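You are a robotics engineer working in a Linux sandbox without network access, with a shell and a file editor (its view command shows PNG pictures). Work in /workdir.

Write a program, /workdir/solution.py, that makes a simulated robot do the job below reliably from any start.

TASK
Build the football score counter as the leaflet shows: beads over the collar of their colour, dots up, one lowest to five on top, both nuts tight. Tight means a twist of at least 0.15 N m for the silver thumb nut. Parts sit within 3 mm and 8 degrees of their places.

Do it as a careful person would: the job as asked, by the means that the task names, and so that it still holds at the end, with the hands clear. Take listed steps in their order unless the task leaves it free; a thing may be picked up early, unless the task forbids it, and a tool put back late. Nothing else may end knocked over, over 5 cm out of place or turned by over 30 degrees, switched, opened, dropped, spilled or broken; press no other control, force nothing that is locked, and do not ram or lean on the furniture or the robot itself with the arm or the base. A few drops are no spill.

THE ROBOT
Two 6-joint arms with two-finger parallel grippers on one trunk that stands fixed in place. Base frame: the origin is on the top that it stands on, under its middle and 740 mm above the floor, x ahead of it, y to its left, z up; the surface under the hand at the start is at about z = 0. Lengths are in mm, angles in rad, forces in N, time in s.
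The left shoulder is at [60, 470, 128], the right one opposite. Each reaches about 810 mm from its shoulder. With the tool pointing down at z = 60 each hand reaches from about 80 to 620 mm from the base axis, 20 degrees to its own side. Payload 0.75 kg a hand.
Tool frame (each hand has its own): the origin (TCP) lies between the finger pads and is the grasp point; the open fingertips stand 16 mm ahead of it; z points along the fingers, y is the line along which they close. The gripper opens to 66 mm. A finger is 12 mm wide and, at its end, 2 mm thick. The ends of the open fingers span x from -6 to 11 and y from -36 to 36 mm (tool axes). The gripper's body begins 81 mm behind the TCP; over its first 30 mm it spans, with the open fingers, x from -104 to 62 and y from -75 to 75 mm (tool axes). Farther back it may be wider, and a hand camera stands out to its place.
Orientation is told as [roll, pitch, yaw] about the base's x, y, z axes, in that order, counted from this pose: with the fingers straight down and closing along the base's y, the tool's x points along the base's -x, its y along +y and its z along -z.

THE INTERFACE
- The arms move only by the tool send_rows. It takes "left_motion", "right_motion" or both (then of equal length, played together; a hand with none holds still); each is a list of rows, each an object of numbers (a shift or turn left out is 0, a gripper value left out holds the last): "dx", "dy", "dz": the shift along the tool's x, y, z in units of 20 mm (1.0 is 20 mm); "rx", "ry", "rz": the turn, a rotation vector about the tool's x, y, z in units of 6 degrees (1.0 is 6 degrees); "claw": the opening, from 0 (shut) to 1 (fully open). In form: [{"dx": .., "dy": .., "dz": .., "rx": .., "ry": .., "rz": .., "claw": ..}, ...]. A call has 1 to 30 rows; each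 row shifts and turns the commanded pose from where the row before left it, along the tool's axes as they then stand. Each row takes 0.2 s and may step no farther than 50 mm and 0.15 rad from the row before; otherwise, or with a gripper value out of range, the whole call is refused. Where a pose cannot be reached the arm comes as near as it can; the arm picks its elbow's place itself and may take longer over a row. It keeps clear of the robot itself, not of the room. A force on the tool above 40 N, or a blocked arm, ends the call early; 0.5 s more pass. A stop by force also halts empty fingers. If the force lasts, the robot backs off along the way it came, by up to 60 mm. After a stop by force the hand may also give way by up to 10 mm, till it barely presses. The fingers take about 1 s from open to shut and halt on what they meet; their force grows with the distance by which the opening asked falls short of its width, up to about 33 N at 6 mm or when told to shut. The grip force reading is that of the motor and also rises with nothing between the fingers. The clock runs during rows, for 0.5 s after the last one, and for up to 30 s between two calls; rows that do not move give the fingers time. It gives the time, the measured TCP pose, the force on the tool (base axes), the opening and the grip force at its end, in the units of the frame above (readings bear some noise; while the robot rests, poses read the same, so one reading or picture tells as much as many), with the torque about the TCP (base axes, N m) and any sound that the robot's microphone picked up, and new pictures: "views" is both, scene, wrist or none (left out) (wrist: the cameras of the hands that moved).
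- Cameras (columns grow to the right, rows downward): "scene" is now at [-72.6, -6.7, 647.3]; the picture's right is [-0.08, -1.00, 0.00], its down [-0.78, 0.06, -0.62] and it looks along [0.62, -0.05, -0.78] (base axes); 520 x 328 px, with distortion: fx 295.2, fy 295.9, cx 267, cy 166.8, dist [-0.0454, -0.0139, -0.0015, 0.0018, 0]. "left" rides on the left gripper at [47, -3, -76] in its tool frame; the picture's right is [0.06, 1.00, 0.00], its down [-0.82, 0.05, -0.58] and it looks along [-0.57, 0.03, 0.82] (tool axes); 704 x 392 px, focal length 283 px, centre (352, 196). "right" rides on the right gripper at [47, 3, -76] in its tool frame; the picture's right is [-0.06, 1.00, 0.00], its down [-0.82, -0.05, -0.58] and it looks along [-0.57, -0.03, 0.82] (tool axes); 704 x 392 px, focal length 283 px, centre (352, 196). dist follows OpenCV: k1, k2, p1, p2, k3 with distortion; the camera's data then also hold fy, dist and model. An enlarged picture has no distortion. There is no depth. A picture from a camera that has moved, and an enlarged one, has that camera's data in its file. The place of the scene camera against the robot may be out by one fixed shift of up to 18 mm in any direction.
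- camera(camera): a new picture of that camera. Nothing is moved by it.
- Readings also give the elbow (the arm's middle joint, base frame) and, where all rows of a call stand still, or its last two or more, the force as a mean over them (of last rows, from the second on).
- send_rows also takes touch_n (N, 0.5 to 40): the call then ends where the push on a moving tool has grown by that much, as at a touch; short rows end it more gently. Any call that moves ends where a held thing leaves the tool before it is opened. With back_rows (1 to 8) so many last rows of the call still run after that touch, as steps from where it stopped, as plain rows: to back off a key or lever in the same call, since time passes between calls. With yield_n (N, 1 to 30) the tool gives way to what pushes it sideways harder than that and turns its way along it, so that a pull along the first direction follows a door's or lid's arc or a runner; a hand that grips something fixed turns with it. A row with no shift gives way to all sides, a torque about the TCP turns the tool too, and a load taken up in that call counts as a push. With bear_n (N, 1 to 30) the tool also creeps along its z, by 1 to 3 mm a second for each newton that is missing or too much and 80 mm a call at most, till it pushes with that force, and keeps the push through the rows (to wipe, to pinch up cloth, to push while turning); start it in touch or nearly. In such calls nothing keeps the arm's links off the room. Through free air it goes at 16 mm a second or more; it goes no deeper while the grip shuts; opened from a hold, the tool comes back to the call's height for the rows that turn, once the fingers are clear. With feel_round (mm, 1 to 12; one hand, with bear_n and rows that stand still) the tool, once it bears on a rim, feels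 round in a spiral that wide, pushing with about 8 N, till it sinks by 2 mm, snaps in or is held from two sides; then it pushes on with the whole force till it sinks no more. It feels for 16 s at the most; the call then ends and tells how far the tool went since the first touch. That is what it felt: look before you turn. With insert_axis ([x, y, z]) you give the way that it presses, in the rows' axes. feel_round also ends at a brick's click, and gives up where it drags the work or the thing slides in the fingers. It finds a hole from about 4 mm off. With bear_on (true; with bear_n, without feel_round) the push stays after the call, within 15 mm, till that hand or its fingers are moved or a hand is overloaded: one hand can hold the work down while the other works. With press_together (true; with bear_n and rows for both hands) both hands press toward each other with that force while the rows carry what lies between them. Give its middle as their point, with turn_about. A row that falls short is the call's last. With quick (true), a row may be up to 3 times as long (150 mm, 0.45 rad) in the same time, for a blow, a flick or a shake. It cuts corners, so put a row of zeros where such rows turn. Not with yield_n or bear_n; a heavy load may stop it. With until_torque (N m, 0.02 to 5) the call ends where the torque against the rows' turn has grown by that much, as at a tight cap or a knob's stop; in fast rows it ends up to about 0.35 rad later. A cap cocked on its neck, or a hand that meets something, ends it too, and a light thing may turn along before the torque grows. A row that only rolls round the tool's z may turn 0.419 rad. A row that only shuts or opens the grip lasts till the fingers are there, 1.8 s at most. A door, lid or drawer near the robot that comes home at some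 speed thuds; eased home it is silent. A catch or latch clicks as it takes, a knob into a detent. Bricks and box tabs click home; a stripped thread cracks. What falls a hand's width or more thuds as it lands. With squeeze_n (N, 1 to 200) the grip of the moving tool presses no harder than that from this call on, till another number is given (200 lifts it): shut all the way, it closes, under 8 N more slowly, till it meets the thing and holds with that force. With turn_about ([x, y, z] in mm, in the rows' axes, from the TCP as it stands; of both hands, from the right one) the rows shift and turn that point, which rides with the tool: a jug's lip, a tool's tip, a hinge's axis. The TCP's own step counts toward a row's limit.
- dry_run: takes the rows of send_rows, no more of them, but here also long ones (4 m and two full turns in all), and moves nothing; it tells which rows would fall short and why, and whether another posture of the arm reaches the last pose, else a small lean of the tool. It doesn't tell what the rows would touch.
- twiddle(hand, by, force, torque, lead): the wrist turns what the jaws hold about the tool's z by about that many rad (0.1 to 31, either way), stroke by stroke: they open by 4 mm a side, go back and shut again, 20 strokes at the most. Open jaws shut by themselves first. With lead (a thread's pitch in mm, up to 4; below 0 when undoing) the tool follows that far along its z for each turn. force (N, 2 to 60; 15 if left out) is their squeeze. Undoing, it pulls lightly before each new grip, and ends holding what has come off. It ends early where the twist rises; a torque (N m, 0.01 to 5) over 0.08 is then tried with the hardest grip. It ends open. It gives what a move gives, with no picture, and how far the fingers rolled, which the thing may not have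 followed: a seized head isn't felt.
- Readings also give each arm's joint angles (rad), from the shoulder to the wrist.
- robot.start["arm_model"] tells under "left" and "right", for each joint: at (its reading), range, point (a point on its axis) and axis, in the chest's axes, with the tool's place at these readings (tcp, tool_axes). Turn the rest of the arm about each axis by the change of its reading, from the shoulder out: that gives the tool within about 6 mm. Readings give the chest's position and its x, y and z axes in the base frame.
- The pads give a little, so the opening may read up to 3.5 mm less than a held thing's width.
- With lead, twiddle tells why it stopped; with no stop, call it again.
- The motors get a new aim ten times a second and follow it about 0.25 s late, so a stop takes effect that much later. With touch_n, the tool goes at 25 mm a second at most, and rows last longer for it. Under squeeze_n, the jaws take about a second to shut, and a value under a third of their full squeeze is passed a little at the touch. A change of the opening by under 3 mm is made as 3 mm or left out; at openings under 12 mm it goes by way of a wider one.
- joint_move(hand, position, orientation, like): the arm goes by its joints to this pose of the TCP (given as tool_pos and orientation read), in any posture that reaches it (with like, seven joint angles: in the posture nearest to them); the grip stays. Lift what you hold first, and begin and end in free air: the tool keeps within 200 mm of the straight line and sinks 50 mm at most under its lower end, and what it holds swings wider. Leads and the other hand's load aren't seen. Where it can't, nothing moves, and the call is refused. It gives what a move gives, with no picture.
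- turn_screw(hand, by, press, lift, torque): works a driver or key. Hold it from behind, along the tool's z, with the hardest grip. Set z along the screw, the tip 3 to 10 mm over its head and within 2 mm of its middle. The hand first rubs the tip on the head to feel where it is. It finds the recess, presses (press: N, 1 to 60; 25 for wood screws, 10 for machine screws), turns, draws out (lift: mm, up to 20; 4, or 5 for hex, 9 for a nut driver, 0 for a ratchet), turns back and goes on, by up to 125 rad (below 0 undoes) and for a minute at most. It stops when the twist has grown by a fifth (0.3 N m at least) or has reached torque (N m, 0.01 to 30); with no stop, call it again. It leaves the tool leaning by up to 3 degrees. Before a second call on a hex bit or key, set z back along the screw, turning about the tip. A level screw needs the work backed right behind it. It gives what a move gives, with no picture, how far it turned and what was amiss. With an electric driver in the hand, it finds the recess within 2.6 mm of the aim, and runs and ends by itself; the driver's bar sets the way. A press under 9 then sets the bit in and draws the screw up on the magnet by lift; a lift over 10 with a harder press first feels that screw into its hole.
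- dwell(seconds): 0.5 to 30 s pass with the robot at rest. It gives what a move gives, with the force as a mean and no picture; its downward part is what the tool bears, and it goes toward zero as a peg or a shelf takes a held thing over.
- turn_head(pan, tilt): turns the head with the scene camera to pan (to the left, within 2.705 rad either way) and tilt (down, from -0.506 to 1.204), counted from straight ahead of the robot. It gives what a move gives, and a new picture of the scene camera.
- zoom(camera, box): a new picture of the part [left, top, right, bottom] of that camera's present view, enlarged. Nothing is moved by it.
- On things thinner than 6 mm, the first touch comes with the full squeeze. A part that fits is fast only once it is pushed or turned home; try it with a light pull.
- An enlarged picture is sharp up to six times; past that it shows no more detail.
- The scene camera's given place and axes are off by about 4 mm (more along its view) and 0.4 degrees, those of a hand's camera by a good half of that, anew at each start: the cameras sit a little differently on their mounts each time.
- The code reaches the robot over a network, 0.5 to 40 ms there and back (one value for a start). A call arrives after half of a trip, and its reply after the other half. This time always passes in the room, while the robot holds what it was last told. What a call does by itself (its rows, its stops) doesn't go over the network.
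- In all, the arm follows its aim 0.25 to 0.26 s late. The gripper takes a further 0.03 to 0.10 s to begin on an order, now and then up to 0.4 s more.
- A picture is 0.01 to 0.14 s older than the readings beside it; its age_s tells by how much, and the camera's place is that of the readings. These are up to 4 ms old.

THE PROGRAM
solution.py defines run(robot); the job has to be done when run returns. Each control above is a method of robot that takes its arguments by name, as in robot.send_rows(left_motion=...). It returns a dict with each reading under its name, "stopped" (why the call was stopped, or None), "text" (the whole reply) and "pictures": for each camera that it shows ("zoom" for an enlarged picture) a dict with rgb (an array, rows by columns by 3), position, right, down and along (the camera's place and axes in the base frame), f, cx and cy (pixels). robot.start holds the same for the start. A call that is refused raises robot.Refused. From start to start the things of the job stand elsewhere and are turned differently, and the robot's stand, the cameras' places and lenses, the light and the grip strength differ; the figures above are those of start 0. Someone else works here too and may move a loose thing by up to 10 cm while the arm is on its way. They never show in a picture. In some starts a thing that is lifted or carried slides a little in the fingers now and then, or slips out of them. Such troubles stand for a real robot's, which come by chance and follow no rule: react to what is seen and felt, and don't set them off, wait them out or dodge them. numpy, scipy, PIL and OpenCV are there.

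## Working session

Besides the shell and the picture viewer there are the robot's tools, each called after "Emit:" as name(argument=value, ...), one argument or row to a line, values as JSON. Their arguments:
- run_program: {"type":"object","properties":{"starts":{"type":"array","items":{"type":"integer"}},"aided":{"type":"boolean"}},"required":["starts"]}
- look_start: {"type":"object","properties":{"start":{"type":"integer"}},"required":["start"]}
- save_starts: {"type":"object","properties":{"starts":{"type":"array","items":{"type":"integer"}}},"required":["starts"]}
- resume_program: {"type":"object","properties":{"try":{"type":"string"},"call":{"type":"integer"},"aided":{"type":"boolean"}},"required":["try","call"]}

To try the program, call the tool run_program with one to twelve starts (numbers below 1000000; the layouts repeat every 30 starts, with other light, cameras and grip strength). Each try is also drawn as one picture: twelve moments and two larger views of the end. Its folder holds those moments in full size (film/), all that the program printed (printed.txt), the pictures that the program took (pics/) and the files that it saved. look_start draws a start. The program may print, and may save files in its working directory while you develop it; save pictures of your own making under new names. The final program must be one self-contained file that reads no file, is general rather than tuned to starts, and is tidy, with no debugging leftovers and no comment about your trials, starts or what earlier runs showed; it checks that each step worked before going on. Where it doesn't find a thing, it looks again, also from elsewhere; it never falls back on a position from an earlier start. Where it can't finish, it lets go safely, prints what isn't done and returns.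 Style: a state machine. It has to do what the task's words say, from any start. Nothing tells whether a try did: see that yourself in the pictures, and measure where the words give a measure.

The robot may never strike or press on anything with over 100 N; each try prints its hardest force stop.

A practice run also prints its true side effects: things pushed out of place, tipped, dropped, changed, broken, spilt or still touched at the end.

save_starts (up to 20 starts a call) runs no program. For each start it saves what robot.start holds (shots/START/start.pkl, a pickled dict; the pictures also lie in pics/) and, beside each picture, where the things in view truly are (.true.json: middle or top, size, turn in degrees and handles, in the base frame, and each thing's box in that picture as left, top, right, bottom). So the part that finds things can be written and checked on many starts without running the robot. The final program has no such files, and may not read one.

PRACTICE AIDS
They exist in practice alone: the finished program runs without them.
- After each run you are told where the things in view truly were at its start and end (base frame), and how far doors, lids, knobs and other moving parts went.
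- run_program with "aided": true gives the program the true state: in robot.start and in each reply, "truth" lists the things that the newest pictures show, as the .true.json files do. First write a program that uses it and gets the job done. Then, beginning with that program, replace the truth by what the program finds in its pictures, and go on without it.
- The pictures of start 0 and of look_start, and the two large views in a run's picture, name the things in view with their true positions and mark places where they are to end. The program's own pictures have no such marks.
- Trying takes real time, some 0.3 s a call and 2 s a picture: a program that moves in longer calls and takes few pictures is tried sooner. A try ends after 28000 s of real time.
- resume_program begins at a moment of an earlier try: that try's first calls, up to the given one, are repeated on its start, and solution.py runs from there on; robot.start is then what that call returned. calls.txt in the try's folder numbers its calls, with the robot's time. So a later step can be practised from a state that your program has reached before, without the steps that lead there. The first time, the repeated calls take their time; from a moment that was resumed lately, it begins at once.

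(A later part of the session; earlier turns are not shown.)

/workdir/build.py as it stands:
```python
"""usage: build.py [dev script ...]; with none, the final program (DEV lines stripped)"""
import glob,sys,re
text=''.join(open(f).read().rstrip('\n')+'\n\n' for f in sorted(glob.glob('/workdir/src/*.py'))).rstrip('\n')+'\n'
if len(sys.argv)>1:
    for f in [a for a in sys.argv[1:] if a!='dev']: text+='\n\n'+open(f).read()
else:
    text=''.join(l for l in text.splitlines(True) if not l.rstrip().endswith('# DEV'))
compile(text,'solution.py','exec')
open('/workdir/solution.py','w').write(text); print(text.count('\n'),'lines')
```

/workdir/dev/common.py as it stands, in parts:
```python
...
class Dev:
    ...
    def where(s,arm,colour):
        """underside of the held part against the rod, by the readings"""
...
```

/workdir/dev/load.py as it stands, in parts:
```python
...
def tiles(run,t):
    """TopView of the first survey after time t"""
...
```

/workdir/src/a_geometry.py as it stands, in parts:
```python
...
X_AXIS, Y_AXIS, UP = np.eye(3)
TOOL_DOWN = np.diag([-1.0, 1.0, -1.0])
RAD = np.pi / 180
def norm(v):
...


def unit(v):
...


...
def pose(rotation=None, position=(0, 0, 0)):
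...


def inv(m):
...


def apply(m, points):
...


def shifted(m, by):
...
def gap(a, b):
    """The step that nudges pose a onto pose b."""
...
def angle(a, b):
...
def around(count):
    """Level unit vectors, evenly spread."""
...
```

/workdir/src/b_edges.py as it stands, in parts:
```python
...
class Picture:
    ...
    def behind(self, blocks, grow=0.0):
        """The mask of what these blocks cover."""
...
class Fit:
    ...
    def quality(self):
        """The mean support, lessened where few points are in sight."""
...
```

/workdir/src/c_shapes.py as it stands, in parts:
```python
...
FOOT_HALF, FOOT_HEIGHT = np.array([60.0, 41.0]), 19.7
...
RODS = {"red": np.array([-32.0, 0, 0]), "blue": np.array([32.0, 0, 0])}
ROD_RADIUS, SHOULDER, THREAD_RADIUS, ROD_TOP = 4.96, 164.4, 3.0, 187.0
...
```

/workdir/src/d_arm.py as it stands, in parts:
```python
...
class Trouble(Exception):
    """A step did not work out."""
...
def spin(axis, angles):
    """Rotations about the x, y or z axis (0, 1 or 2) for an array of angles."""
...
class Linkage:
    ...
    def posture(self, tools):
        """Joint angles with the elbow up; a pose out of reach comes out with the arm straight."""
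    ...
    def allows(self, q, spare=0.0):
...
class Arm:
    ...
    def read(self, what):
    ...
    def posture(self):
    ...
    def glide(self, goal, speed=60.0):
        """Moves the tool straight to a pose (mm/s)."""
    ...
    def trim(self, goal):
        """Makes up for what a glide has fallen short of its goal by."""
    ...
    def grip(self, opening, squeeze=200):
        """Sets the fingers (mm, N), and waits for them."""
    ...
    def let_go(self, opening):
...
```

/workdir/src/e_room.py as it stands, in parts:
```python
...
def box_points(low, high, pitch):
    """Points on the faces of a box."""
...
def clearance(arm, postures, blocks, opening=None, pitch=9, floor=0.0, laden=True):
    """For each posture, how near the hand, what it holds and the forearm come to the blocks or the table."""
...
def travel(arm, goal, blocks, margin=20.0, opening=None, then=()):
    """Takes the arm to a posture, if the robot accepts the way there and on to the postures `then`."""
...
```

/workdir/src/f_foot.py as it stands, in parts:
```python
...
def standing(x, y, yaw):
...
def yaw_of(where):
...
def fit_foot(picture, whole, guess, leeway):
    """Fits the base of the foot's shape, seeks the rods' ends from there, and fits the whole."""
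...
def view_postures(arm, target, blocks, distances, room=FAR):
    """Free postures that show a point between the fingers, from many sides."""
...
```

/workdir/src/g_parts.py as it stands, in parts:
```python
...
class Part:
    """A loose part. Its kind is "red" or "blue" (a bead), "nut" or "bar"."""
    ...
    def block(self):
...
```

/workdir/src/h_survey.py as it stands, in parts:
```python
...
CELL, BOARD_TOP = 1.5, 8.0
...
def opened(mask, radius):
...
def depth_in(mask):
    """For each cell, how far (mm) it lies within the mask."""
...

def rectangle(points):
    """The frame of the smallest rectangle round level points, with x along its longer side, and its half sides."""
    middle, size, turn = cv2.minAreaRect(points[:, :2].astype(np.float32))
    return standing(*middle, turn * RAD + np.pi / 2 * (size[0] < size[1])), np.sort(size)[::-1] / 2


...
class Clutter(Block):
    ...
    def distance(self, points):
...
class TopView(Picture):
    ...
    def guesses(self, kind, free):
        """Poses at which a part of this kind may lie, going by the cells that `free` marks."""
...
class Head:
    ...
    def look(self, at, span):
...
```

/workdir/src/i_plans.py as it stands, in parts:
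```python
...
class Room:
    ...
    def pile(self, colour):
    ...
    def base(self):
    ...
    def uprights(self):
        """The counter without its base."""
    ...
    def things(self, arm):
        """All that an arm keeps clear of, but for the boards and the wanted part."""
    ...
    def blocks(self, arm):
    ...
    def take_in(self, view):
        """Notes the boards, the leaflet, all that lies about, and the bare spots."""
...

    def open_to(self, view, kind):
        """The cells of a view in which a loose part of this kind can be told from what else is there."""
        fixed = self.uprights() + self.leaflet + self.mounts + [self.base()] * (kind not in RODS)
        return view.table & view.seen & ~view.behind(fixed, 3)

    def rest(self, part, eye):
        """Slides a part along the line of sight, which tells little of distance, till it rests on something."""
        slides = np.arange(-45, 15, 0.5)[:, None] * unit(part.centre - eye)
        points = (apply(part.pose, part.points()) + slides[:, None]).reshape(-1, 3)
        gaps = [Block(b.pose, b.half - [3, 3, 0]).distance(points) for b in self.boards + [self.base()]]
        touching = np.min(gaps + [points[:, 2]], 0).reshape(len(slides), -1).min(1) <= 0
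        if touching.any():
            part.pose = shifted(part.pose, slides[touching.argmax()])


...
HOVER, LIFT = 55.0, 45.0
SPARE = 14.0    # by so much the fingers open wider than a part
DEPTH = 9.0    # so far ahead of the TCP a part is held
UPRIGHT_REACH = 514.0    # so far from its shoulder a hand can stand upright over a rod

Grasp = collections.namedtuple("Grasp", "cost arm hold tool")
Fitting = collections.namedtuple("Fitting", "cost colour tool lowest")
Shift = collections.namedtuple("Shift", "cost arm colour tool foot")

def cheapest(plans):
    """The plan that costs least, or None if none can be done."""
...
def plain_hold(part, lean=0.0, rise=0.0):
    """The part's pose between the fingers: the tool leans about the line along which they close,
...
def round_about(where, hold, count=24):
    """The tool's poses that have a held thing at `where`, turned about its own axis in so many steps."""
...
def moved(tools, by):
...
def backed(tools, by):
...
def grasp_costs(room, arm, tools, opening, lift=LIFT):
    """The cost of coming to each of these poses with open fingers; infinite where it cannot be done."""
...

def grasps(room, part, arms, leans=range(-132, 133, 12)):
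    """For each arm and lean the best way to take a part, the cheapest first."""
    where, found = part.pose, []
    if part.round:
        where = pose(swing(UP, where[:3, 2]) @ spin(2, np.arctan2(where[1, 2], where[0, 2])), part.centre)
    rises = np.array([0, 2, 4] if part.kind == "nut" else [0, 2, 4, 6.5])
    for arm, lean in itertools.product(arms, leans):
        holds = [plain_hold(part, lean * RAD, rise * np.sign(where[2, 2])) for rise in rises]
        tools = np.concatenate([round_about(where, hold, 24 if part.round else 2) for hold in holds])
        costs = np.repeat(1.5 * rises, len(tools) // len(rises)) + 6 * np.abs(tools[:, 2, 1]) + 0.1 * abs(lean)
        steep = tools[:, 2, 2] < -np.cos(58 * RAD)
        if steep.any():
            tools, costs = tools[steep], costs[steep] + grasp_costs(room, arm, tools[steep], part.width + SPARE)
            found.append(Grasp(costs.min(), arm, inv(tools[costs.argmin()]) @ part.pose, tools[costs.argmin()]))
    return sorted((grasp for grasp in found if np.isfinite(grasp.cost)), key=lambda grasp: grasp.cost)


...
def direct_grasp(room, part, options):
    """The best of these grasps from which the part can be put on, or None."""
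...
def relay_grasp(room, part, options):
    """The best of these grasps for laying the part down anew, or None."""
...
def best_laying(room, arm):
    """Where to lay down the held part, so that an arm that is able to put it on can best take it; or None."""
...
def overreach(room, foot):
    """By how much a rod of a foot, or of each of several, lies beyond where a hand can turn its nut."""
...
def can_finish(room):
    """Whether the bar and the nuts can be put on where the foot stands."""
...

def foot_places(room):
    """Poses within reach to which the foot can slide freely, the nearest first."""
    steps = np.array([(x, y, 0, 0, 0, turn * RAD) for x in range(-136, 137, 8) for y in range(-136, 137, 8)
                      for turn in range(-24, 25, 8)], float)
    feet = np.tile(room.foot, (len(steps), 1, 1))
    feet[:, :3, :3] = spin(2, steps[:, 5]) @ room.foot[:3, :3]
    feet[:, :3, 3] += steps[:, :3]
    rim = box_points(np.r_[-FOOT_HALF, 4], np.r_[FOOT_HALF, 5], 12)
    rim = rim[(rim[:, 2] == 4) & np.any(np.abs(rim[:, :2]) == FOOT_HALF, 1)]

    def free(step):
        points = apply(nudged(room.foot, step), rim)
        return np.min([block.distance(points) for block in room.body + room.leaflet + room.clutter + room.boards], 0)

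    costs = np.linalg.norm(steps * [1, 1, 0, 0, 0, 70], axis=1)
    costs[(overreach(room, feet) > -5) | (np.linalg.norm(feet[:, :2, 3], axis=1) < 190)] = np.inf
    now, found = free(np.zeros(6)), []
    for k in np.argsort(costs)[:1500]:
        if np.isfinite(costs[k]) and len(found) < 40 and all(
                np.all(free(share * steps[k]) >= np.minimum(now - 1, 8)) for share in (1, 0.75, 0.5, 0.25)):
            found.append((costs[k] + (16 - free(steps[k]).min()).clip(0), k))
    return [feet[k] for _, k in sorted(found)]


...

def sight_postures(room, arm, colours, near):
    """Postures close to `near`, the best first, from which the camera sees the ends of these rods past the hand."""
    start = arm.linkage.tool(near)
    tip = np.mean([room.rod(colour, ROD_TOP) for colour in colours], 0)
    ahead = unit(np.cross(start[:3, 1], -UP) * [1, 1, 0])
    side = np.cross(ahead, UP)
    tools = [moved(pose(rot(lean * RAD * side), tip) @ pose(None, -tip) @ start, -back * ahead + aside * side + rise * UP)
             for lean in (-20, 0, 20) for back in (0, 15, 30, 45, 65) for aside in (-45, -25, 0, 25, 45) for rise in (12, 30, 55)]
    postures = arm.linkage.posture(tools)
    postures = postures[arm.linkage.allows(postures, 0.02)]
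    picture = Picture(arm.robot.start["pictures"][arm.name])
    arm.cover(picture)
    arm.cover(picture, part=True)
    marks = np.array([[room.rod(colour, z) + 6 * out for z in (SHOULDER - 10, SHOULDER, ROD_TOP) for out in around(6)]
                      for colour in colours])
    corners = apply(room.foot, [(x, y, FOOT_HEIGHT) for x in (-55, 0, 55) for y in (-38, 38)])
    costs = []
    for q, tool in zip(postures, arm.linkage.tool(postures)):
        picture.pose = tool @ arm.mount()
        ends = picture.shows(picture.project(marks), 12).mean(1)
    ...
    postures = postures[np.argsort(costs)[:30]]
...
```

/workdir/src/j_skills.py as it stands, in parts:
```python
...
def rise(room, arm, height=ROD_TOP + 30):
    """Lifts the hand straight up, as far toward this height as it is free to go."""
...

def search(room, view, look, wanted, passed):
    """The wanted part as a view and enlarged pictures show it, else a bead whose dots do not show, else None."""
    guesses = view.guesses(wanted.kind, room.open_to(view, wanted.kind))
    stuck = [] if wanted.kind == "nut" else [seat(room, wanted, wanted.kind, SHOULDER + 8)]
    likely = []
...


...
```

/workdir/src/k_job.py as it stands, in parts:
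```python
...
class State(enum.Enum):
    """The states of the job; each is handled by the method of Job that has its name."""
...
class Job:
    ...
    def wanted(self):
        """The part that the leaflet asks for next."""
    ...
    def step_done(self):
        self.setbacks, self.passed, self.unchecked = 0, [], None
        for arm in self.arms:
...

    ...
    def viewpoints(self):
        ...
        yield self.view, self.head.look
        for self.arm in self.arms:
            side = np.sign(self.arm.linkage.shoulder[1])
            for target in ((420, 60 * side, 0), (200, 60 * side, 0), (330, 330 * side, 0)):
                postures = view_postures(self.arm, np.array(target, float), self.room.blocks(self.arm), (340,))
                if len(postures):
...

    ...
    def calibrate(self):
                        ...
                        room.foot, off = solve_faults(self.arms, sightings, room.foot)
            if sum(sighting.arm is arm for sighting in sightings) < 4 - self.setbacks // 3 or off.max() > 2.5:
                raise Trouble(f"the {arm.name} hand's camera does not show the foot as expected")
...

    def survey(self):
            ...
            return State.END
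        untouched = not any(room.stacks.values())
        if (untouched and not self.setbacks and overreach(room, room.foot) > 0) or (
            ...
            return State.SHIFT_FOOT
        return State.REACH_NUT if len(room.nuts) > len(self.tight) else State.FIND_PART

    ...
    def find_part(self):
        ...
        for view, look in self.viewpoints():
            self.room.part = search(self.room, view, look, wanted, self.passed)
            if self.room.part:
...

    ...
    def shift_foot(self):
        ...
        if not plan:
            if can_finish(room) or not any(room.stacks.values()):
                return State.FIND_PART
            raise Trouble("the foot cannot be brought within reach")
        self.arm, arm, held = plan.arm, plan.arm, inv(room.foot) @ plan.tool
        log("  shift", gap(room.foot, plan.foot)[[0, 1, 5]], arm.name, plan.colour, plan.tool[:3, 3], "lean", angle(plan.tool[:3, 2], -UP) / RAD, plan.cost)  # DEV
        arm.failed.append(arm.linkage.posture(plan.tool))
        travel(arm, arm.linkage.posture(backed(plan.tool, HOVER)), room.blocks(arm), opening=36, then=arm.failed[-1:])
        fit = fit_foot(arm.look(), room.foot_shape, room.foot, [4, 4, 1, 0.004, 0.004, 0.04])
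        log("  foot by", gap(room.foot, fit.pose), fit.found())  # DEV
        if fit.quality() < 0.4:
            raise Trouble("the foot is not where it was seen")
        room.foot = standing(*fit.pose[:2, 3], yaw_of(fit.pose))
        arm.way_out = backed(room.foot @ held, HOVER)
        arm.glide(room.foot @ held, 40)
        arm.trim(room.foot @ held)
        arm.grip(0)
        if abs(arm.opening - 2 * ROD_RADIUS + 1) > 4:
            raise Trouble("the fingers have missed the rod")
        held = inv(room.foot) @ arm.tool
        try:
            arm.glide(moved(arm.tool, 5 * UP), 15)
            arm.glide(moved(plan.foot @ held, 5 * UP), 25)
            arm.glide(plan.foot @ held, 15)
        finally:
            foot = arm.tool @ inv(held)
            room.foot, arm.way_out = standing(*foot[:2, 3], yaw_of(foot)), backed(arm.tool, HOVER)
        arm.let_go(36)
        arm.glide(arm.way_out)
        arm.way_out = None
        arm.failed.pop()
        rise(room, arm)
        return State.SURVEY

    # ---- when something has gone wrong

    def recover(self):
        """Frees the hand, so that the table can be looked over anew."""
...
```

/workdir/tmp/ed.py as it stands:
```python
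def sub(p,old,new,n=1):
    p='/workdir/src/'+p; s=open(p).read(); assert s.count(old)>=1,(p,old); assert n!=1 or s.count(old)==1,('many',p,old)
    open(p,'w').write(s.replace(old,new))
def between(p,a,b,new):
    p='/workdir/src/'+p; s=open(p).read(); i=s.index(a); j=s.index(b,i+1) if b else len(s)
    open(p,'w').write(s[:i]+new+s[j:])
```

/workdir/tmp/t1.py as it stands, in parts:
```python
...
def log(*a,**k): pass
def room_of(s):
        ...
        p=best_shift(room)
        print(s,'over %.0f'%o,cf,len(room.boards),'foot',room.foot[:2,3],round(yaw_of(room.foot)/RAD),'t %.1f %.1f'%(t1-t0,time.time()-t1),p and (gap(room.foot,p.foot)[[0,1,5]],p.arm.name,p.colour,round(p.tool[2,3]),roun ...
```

```bash
cd /workdir && head -12 runs/028_start62/log.txt | cut -c1-130; grep -h "  off" runs/028_*/log.txt | cut -c1-62; cat > tmp/t4.py <<'EOF'
exec(open('/workdir/tmp/t1.py').read().split("\nif __name__=='__main__':\n  for s")[0])
room=room_of(23); room.foot=standing(234,59,-23*RAD); room.stacks=dict(red=5,blue=5); room.barred=True
v=tiles('028_start23',530); room.part=Part('nut',pose(spin(0,np.pi),[100,-322,9.5])); room.take_in(v)
arm=room.arms[1]; print(arm.linkage.limits)
part=room.part
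for lean in range(96,181,12):
    tools=round_about(part.pose,plain_hold(part,lean*RAD)); q=arm.linkage.posture(tools)
    ok=arm.linkage.allows(q,0.02); c=grasp_costs(room,arm,tools,part.width+SPARE)
    qq=arm.linkage.posture(np.stack([backed(tools, by) for by in (0, 12, 30, HOVER)] + [moved(tools, LIFT * UP)], 1))
    print(lean,ok.sum(),arm.linkage.allows(qq,0.02).all(1).sum(),c.min(),q[ok][:2], clearance(arm,q[ok],room.boards,43,laden=False)[:3], clearance(arm,q[ok],room.things(arm),43,laden=False,floor=-30)[:3])
EOF
python tmp/t4.py
```

```text
0 LOOK_AROUND
  scene foot [-0.54  2.19 -0.2 ] [-0.32  0.12  3.54] [0.75 0.64 0.9  0.93]
7 CALIBRATE
  view left 0.73
  view left 0.71
  view left 0.69
  view left 0.74
  view left 0.67
TROUBLE 34 CALIBRATE the red bead 1 the left hand's camera does not show the foot as expected
34 RECOVER
37 LOOK_AROUND
  scene foot [-0.34  2.18 -0.29] [-0.33  0.09  3.53] [0.75 0.65 0.9  0.93]
  off [0.82 0.92 0.96 0.77 1.17 0.51 1.02 1.03 0.84 0.69] shif
  off [0.93 0.6  1.15 0.87 1.77 0.93 0.68 0.53 1.37 1.18] shif
  off [0.64 0.34 1.11 0.6  0.72 0.51 0.53 1.55 0.61 0.32] shif
  off [0.49 0.73 0.69 0.68 0.67 0.59 0.48 2.09 0.61 0.46] shif
  off [0.63 0.78 0.87 0.99 0.33 0.84 1.05 1.89 0.87 0.66] shif
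  off [0.53 0.81 0.77 2.25 1.17 0.75 0.42 0.52 0.77 0.99] shif
  off [0.84 1.27 1.5  1.33 1.22 1.   0.5  0.36 1.34 0.45] shif
  off [1.24 0.63 2.36 0.34 0.63 1.33 0.54 0.87 0.37 0.66] shif
[[-1.28 -1.7   0.5  -2.93  0.25 -2.93]
 [ 1.28  1.1   2.99  2.93  2.08  2.93]]
96 11 10 inf [[1.16 0.75 2.02 0.11 1.84 0.04]
 [1.01 0.74 2.05 0.23 1.81 0.08]] [-109.98 -109.98 -109.98] [-79.98 -79.98 -79.98]
108 10 9 inf [[1.16 0.6  2.09 0.11 1.7  0.05]
 [1.01 0.59 2.13 0.22 1.67 0.09]] [-82.54 -82.54 -82.54] [-52.54 -52.54 -52.54]
120 9 9 inf [[1.17 0.45 2.18 0.1  1.56 0.06]
 [1.02 0.44 2.21 0.21 1.53 0.11]] [-51.22 -51.22 -51.22] [-21.22 -21.22 -21.22]
132 9 9 inf [[1.18 0.29 2.28 0.1  1.41 0.07]
 [1.04 0.28 2.31 0.2  1.38 0.14]] [-17.4 -17.4 -17.4] [12.6   9.35  5.27]
144 9 9 inf [[1.19 0.13 2.39 0.09 1.25 0.09]
 [1.08 0.11 2.41 0.18 1.23 0.18]] [-3.06 -3.06 -3.06] [15.05  9.57  5.46]
156 10 10 inf [[ 1.21 -0.04  2.5   0.08  1.09  0.12]
 [ 1.12 -0.05  2.52  0.15  1.08  0.24]] [-2.71 -2.71 -2.71] [15.68 10.16  5.14]
168 11 11 inf [[ 1.25 -0.21  2.62  0.05  0.94  0.17]
 [ 1.19 -0.22  2.63  0.1   0.93  0.34]] [-1.96 -1.96 -1.96] [14.92  8.07  2.86]
180 0 0 inf [] [] []
```

```bash
cd /workdir && python - <<'EOF'
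exec(open('/workdir/tmp/ed.py').read())
sub('i_plans.py','leans=range(-132, 133, 12)','leans=range(-168, 169, 12)')
sub('i_plans.py','rises = np.array([0, 2, 4] if part.kind == "nut" else [0, 2, 4, 6.5])','rises = np.array([0, 2, 4, 6.5])')
sub('k_job.py','off.max() > 2.5','off.max() > 4')
sub('i_plans.py','Shift = collections.namedtuple("Shift", "cost arm colour tool foot")','Shift = collections.namedtuple("Shift", "cost arm colour tool by")')
between('i_plans.py','def foot_places','def sight_postures','''def dragged(foot, colour, by):
    """The foot's pose after one of its rods has been drawn along; it swings in behind like a trailer."""
    rod = foot[:3, :3] @ RODS[colour]
    askew = np.arctan2(np.cross(by, rod)[2], by @ rod)
    turn = spin(2, 2 * np.arctan(np.tan(askew / 2) * np.exp(-norm(by[:2]) / TRAILER_LENGTH)) - askew)
    return pose(turn @ foot[:3, :3], foot[:3, 3] + rod + by * [1, 1, 0] - turn @ rod)


def drags(room):
    """Pairs of a rod and a step of it that slide the foot freely to within reach, the slightest first."""
    tried = [(colour, length * way) for colour in RODS for length in range(16, 150, 6) for way in around(36)]
    feet = np.array([dragged(room.foot, *drag) for drag in tried])
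    rim = box_points(np.r_[-FOOT_HALF, 4], np.r_[FOOT_HALF, 5], 12)
    rim = rim[(rim[:, 2] == 4) & np.any(np.abs(rim[:, :2]) == FOOT_HALF, 1)]

    def free(foot):
        return np.min([block.distance(apply(foot, rim)) for block in room.body + room.leaflet + room.clutter + room.boards], 0)

    costs = np.array([norm(gap(room.foot, foot) * [1, 1, 0, 0, 0, 50]) for foot in feet])
    beyond = overreach(room, feet)
    costs += np.where(beyond > -4, np.inf, 2 * (beyond + 10).clip(0))
    now, found = free(room.foot), []
    for k in np.argsort(costs)[:np.isfinite(costs).sum()]:
        colour, by = tried[k]
        if len(found) < 40 and all(np.all(free(dragged(room.foot, colour, share * by)) >= np.minimum(now - 1, 6))
                                   for share in (1, 0.75, 0.5, 0.25)):
            found.append((costs[k] + (16 - free(feet[k]).min()).clip(0), k))
    return [tried[k] for _, k in sorted(found)]


def best_shift(room):
    """How to bring the foot within reach by one of its rods, or None."""
    for colour, by in drags(room)[:16]:
        after, plans = copy.copy(room), []
        after.foot = dragged(room.foot, colour, by)
        for arm in room.arms if can_finish(after) else ():
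            heights = np.arange(SHOULDER - 18, room.pile(colour) + 14, -25)
            holds = [pose(spin(1, lean * RAD) @ TOOL_DOWN, 2 * UP) for lean in (0, 20, -20, 40, -40, 60, -60, 85, -85)]
            tools = np.concatenate([round_about(pose(None, room.rod(colour, z)), hold) for z in heights for hold in holds])
            costs = 0.06 * tools[:, 2, 3] + 4 * tools[:, 2, 2] + grasp_costs(room, arm, tools, 36, 6)
            costs += grasp_costs(after, arm, moved(tools, by), 36, 6)
            plans.append(Shift(costs.min(), arm, colour, tools[costs.argmin()], by))
        if cheapest(plans):
            return cheapest(plans)
    return None


''')
sub('i_plans.py','''UPRIGHT_REACH = 514.0    # so far from its shoulder a hand can stand upright over a rod
''','''UPRIGHT_REACH = 514.0    # so far from its shoulder a hand can stand upright over a rod
TRAILER_LENGTH = 92.0    # the foot follows a rod that is drawn along like a trailer of this length
''')
between('k_job.py','        self.arm, arm, held = plan.arm, plan.arm, inv(room.foot) @ plan.tool','    # ---- when something','''        self.arm, arm, held = plan.arm, plan.arm, inv(room.foot) @ plan.tool
        log("  shift", plan.by[:2], gap(room.foot, dragged(room.foot, plan.colour, plan.by))[[0, 1, 5]], arm.name, plan.colour, plan.tool[:3, 3], "lean", angle(plan.tool[:3, 2], -UP) / RAD, plan.cost)  # DEV
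        arm.failed.append(arm.linkage.posture(plan.tool))
        travel(arm, arm.linkage.posture(backed(plan.tool, HOVER)), room.blocks(arm), opening=36, then=arm.failed[-1:])
        fit = fit_foot(arm.look(), room.foot_shape, room.foot, [4, 4, 1, 0.004, 0.004, 0.04])
        log("  foot by", gap(room.foot, fit.pose), fit.found())  # DEV
        if fit.quality() < 0.4:
            raise Trouble("the foot is not where it was seen")
        room.foot = standing(*fit.pose[:2, 3], yaw_of(fit.pose))
        tool = room.foot @ held
        arm.way_out = backed(tool, HOVER)
        arm.glide(tool, 40)
        arm.trim(tool)
        arm.grip(0)
        if abs(arm.opening - 2 * ROD_RADIUS + 1) > 4:
            raise Trouble("the fingers have missed the rod")
        try:
            arm.glide(moved(tool, 3 * UP), 15)
            arm.glide(moved(tool, plan.by + 3 * UP), 25)
            arm.trim(moved(tool, plan.by + 3 * UP))
            arm.glide(moved(tool, plan.by), 15)
        finally:
            log("  dragged", gap(tool, arm.tool)[:3], arm.read("wrist_force"))  # DEV
            room.foot, arm.way_out = dragged(room.foot, plan.colour, gap(tool, arm.tool)[:3]), backed(arm.tool, HOVER)
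        arm.synced = False
        arm.let_go(36)
        arm.glide(arm.way_out)
        arm.way_out = None
        arm.failed.pop()
        rise(room, arm)
        return State.SURVEY

''')
# towel
sub('h_survey.py','def rectangle(points):','''def large(mask, least):
    """The patches of a mask that cover at least so many square mm."""
    _, labels, stats, _ = cv2.connectedComponentsWithStats(mask.astype(np.uint8))
    return mask & (stats[labels, 4] * CELL ** 2 >= least)


def rectangle(points):''')
between('i_plans.py','    def open_to','    def rest','''    def open_to(self, view, kind, heaps):
        """The cells of a view in which a loose part of this kind can be told from what else is there.
        The corners of large things look much like nuts, so these count only with `heaps`."""
        fixed = self.uprights() + self.leaflet + self.mounts + [self.base()] * (kind not in RODS)
        free = view.table & view.seen & ~view.behind(fixed, 3)
        if kind == "nut" and not heaps:
            free &= depth_in(~large(opened((view.foreign | view.coloured) & free, 3), 5000)) > 6
        return free

''')
sub('j_skills.py','def search(room, view, look, wanted, passed):','def search(room, view, look, wanted, passed, heaps):')
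sub('j_skills.py','room.open_to(view, wanted.kind))','room.open_to(view, wanted.kind, heaps))')
sub('k_job.py','wanted, self.passed)','wanted, self.passed, self.misses % 2)')
sub('k_job.py','self.setbacks, self.passed, self.unchecked = 0, [], None','self.setbacks, self.misses, self.passed, self.unchecked = 0, 0, [], None')
between('k_job.py','        for self.arm in self.arms:\n            side =','                postures = view_postures(self.arm, np.array(target','''        behind = self.room.foot[:3, 3] + 110 * unit(self.room.foot[:3, 3])
        for self.arm in sorted(self.arms, key=lambda arm: norm(behind - arm.linkage.shoulder)):
            side = np.sign(self.arm.linkage.shoulder[1])
            for target in (behind, (200, 60 * side, 0), (380, 300 * side, 0)):
''')
EOF
python - <<'EOF'
s=open('/workdir/tmp/t1.py').read()
s=s.replace("p and (gap(room.foot,p.foot)[[0,1,5]],","p and (p.by[:2],gap(room.foot,dragged(room.foot,p.colour,p.by))[[0,1,5]],")
open('/workdir/tmp/t1.py','w').write(s)
EOF
python tmp/t1.py; cat > tmp/t4.py <<'EOF'
exec(open('/workdir/tmp/t1.py').read().split("\nif __name__=='__main__':\n  for s")[0])
room=room_of(23); room.foot=standing(234,59,-23*RAD); room.stacks=dict(red=5,blue=5); room.barred=True
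v=tiles('028_start23',530); room.part=Part('nut',pose(spin(0,np.pi),[100,-322,9.5])); room.take_in(v)
print([g[:2,3] for g in v.guesses('nut',room.open_to(v,'nut',0))])
for k in range(4):
    t0=time.time(); op=grasps(room,room.part,room.arms); g=direct_grasp(room,room.part,op); print('direct',g and g.arm.name)
    if g: break
    g=relay_grasp(room,room.part,op); print(g.arm.name,g.cost,g.hold[:3,2],g.arm.linkage.posture(g.tool),time.time()-t0)
    a=g.arm; a.part,a.hold,room.part=room.part,g.hold,None; l=best_laying(room,a); w=l.tool@l.hold; print(w[:3,3],l.cost,angle(w[:3,2],UP)/RAD,time.time()-t0)
    room.part=Part('nut',shifted(w,-1.5*UP)); a.part=None
EOF
python tmp/t4.py
```

```text
0 over 13 False 2 foot [305.  29.] -93 t 0.0 3.5 (array([-12.62, -18.02]), array([ -8.98, -18.42,  -0.11]), 'right', 'blue', 98, 40, np.float64(5.2))
2 over 26 False 2 foot [302.   8.] -21 t 0.0 3.3 (array([-11.91,  44.43]), array([-13.91,  30.14,   0.45]), 'right', 'blue', 98, 40, np.float64(5.1))
8 over 4 True 2 foot [264.  27.] 120 t 0.1 3.5 (array([-11.31, -11.31]), array([-6.59, -9.08, -0.16]), 'right', 'red', 98, 40, np.float64(5.3))
9 over 35 False 2 foot [346. -32.] 95 t 0.0 3.6 (array([-47.13, -21.98]), array([-30.71, -15.69,   0.56]), 'left', 'blue', 98, 40, np.float64(5.2))
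15 over 15 False 2 foot [337.  11.] -84 t 0.0 3.6 (array([-27.05,  -7.25]), array([-17.83,  -7.62,  -0.29]), 'right', 'blue', 98, 40, np.float64(4.9))
18 over 55 False 2 foot [356.   1.] 7 t 0.0 3.2 (array([-85.  ,  22.78]), array([-78.22,   6.68,   0.55]), 'left', 'blue', 98, 40, np.float64(4.9))
19 over 43 False 1 foot [161.  62.] 127 t 0.0 2.3 (array([79.21, 21.22]), array([53.08, 15.53, -0.86]), 'left', 'blue', 72, 60, np.float64(6.1))
20 over 29 False 2 foot [347.  11.] 31 t 0.0 3.3 (array([-63.76,   5.58]), array([-51.76,  -5.97,   0.53]), 'left', 'blue', 98, 40, np.float64(5.0))
21 over 23 False 2 foot [350. -48.] -164 t 0.0 3.1 (array([-24.04, -24.04]), array([-25.2 , -17.43,  -0.21]), 'left', 'red', 98, 40, np.float64(4.6))
22 over 5 True 2 foot [328. -53.] -166 t 0.1 3.0 (array([ -6.76, -14.5 ]), array([ -7.55, -10.02,  -0.14]), 'left', 'red', 98, 40, np.float64(4.7))
23 over 43 False 1 foot [189.  46.] 7 t 0.0 3.5 (array([ 56.02, -15.01]), array([55.83, -9.33, -0.18]), 'left', 'blue', 98, 40, np.float64(5.5))
24 over 23 False 2 foot [327. -28.] 89 t 0.0 3.7 (array([-27.85,  19.5 ]), array([-19.2 ,  20.54,   0.27]), 'left', 'blue', 98, 40, np.float64(4.9))
26 over 1 True 2 foot [288. -22.] -96 t 0.1 3.4 (array([-14.5 ,   6.76]), array([-9.41,  6.63,  0.16]), 'left', 'red', 98, 40, np.float64(5.2))
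[array([ 101.76, -322.4 ])]
direct None
right 149.9982744075893 [-0.59 -0.    0.81] [1.2  0.11 2.38 0.08 1.28 0.08] 5.195275783538818
[ 273.   -135.     23.83] 159.7119687040644 88.00000000000001 5.824275732040405
direct None
right 73.04969800827045 [-0.95  0.   -0.31] [ 1.13  0.41  1.72 -0.25  1.19 -0.85] 12.004246234893799
[ 273.   -135.     20.64] 85.06180184834601 15.999999999999972 16.141440629959106
direct None
left 16.664379440522115 [-0.21 -0.   -0.98] [-1.25  0.83  0.97  0.05  0.92  0.5 ] 4.078381061553955
[217.5  250.5   19.49] 22.0826386954711 3.99999999999995 6.865909099578857
direct left
```

```bash
cd /workdir && python - <<'EOF'
exec(open('/workdir/tmp/ed.py').read())
between('k_job.py','        untouched = not any(room.stacks.values())','        return State.REACH_NUT if','''        untouched = not any(room.stacks.values()) and not self.setbacks
        if (untouched and overreach(room, room.foot) > 0) or not can_finish(room):
            return State.SHIFT_FOOT
''')
sub('k_job.py','if can_finish(room) or not any(room.stacks.values()):','if self.wanted().kind in RODS:')
EOF
cat > tmp/sum.sh <<'EOF'
#!/bin/bash
# usage: sum.sh NNN : short digest of the logs of a batch
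for r in /workdir/runs/$1_*; do echo "== $(basename $r) $(tail -1 $r/printed.txt | cut -c1-60)"; grep -h "TROUBLE\|REPLY\|  shift\|  lay" $r/log.txt | grep -v "REPLY.*stopped in row" | sed 's/stopped in row [0-9]* ([a-z]* hand): //; s/; the commanded.*//; s/  */ /g; s/\.[0-9][0-9]*//g' | cut -c1-140 | head -${2:-14}; done
EOF
chmod +x tmp/sum.sh; python build.py dev
```

```text
2383 lines
```

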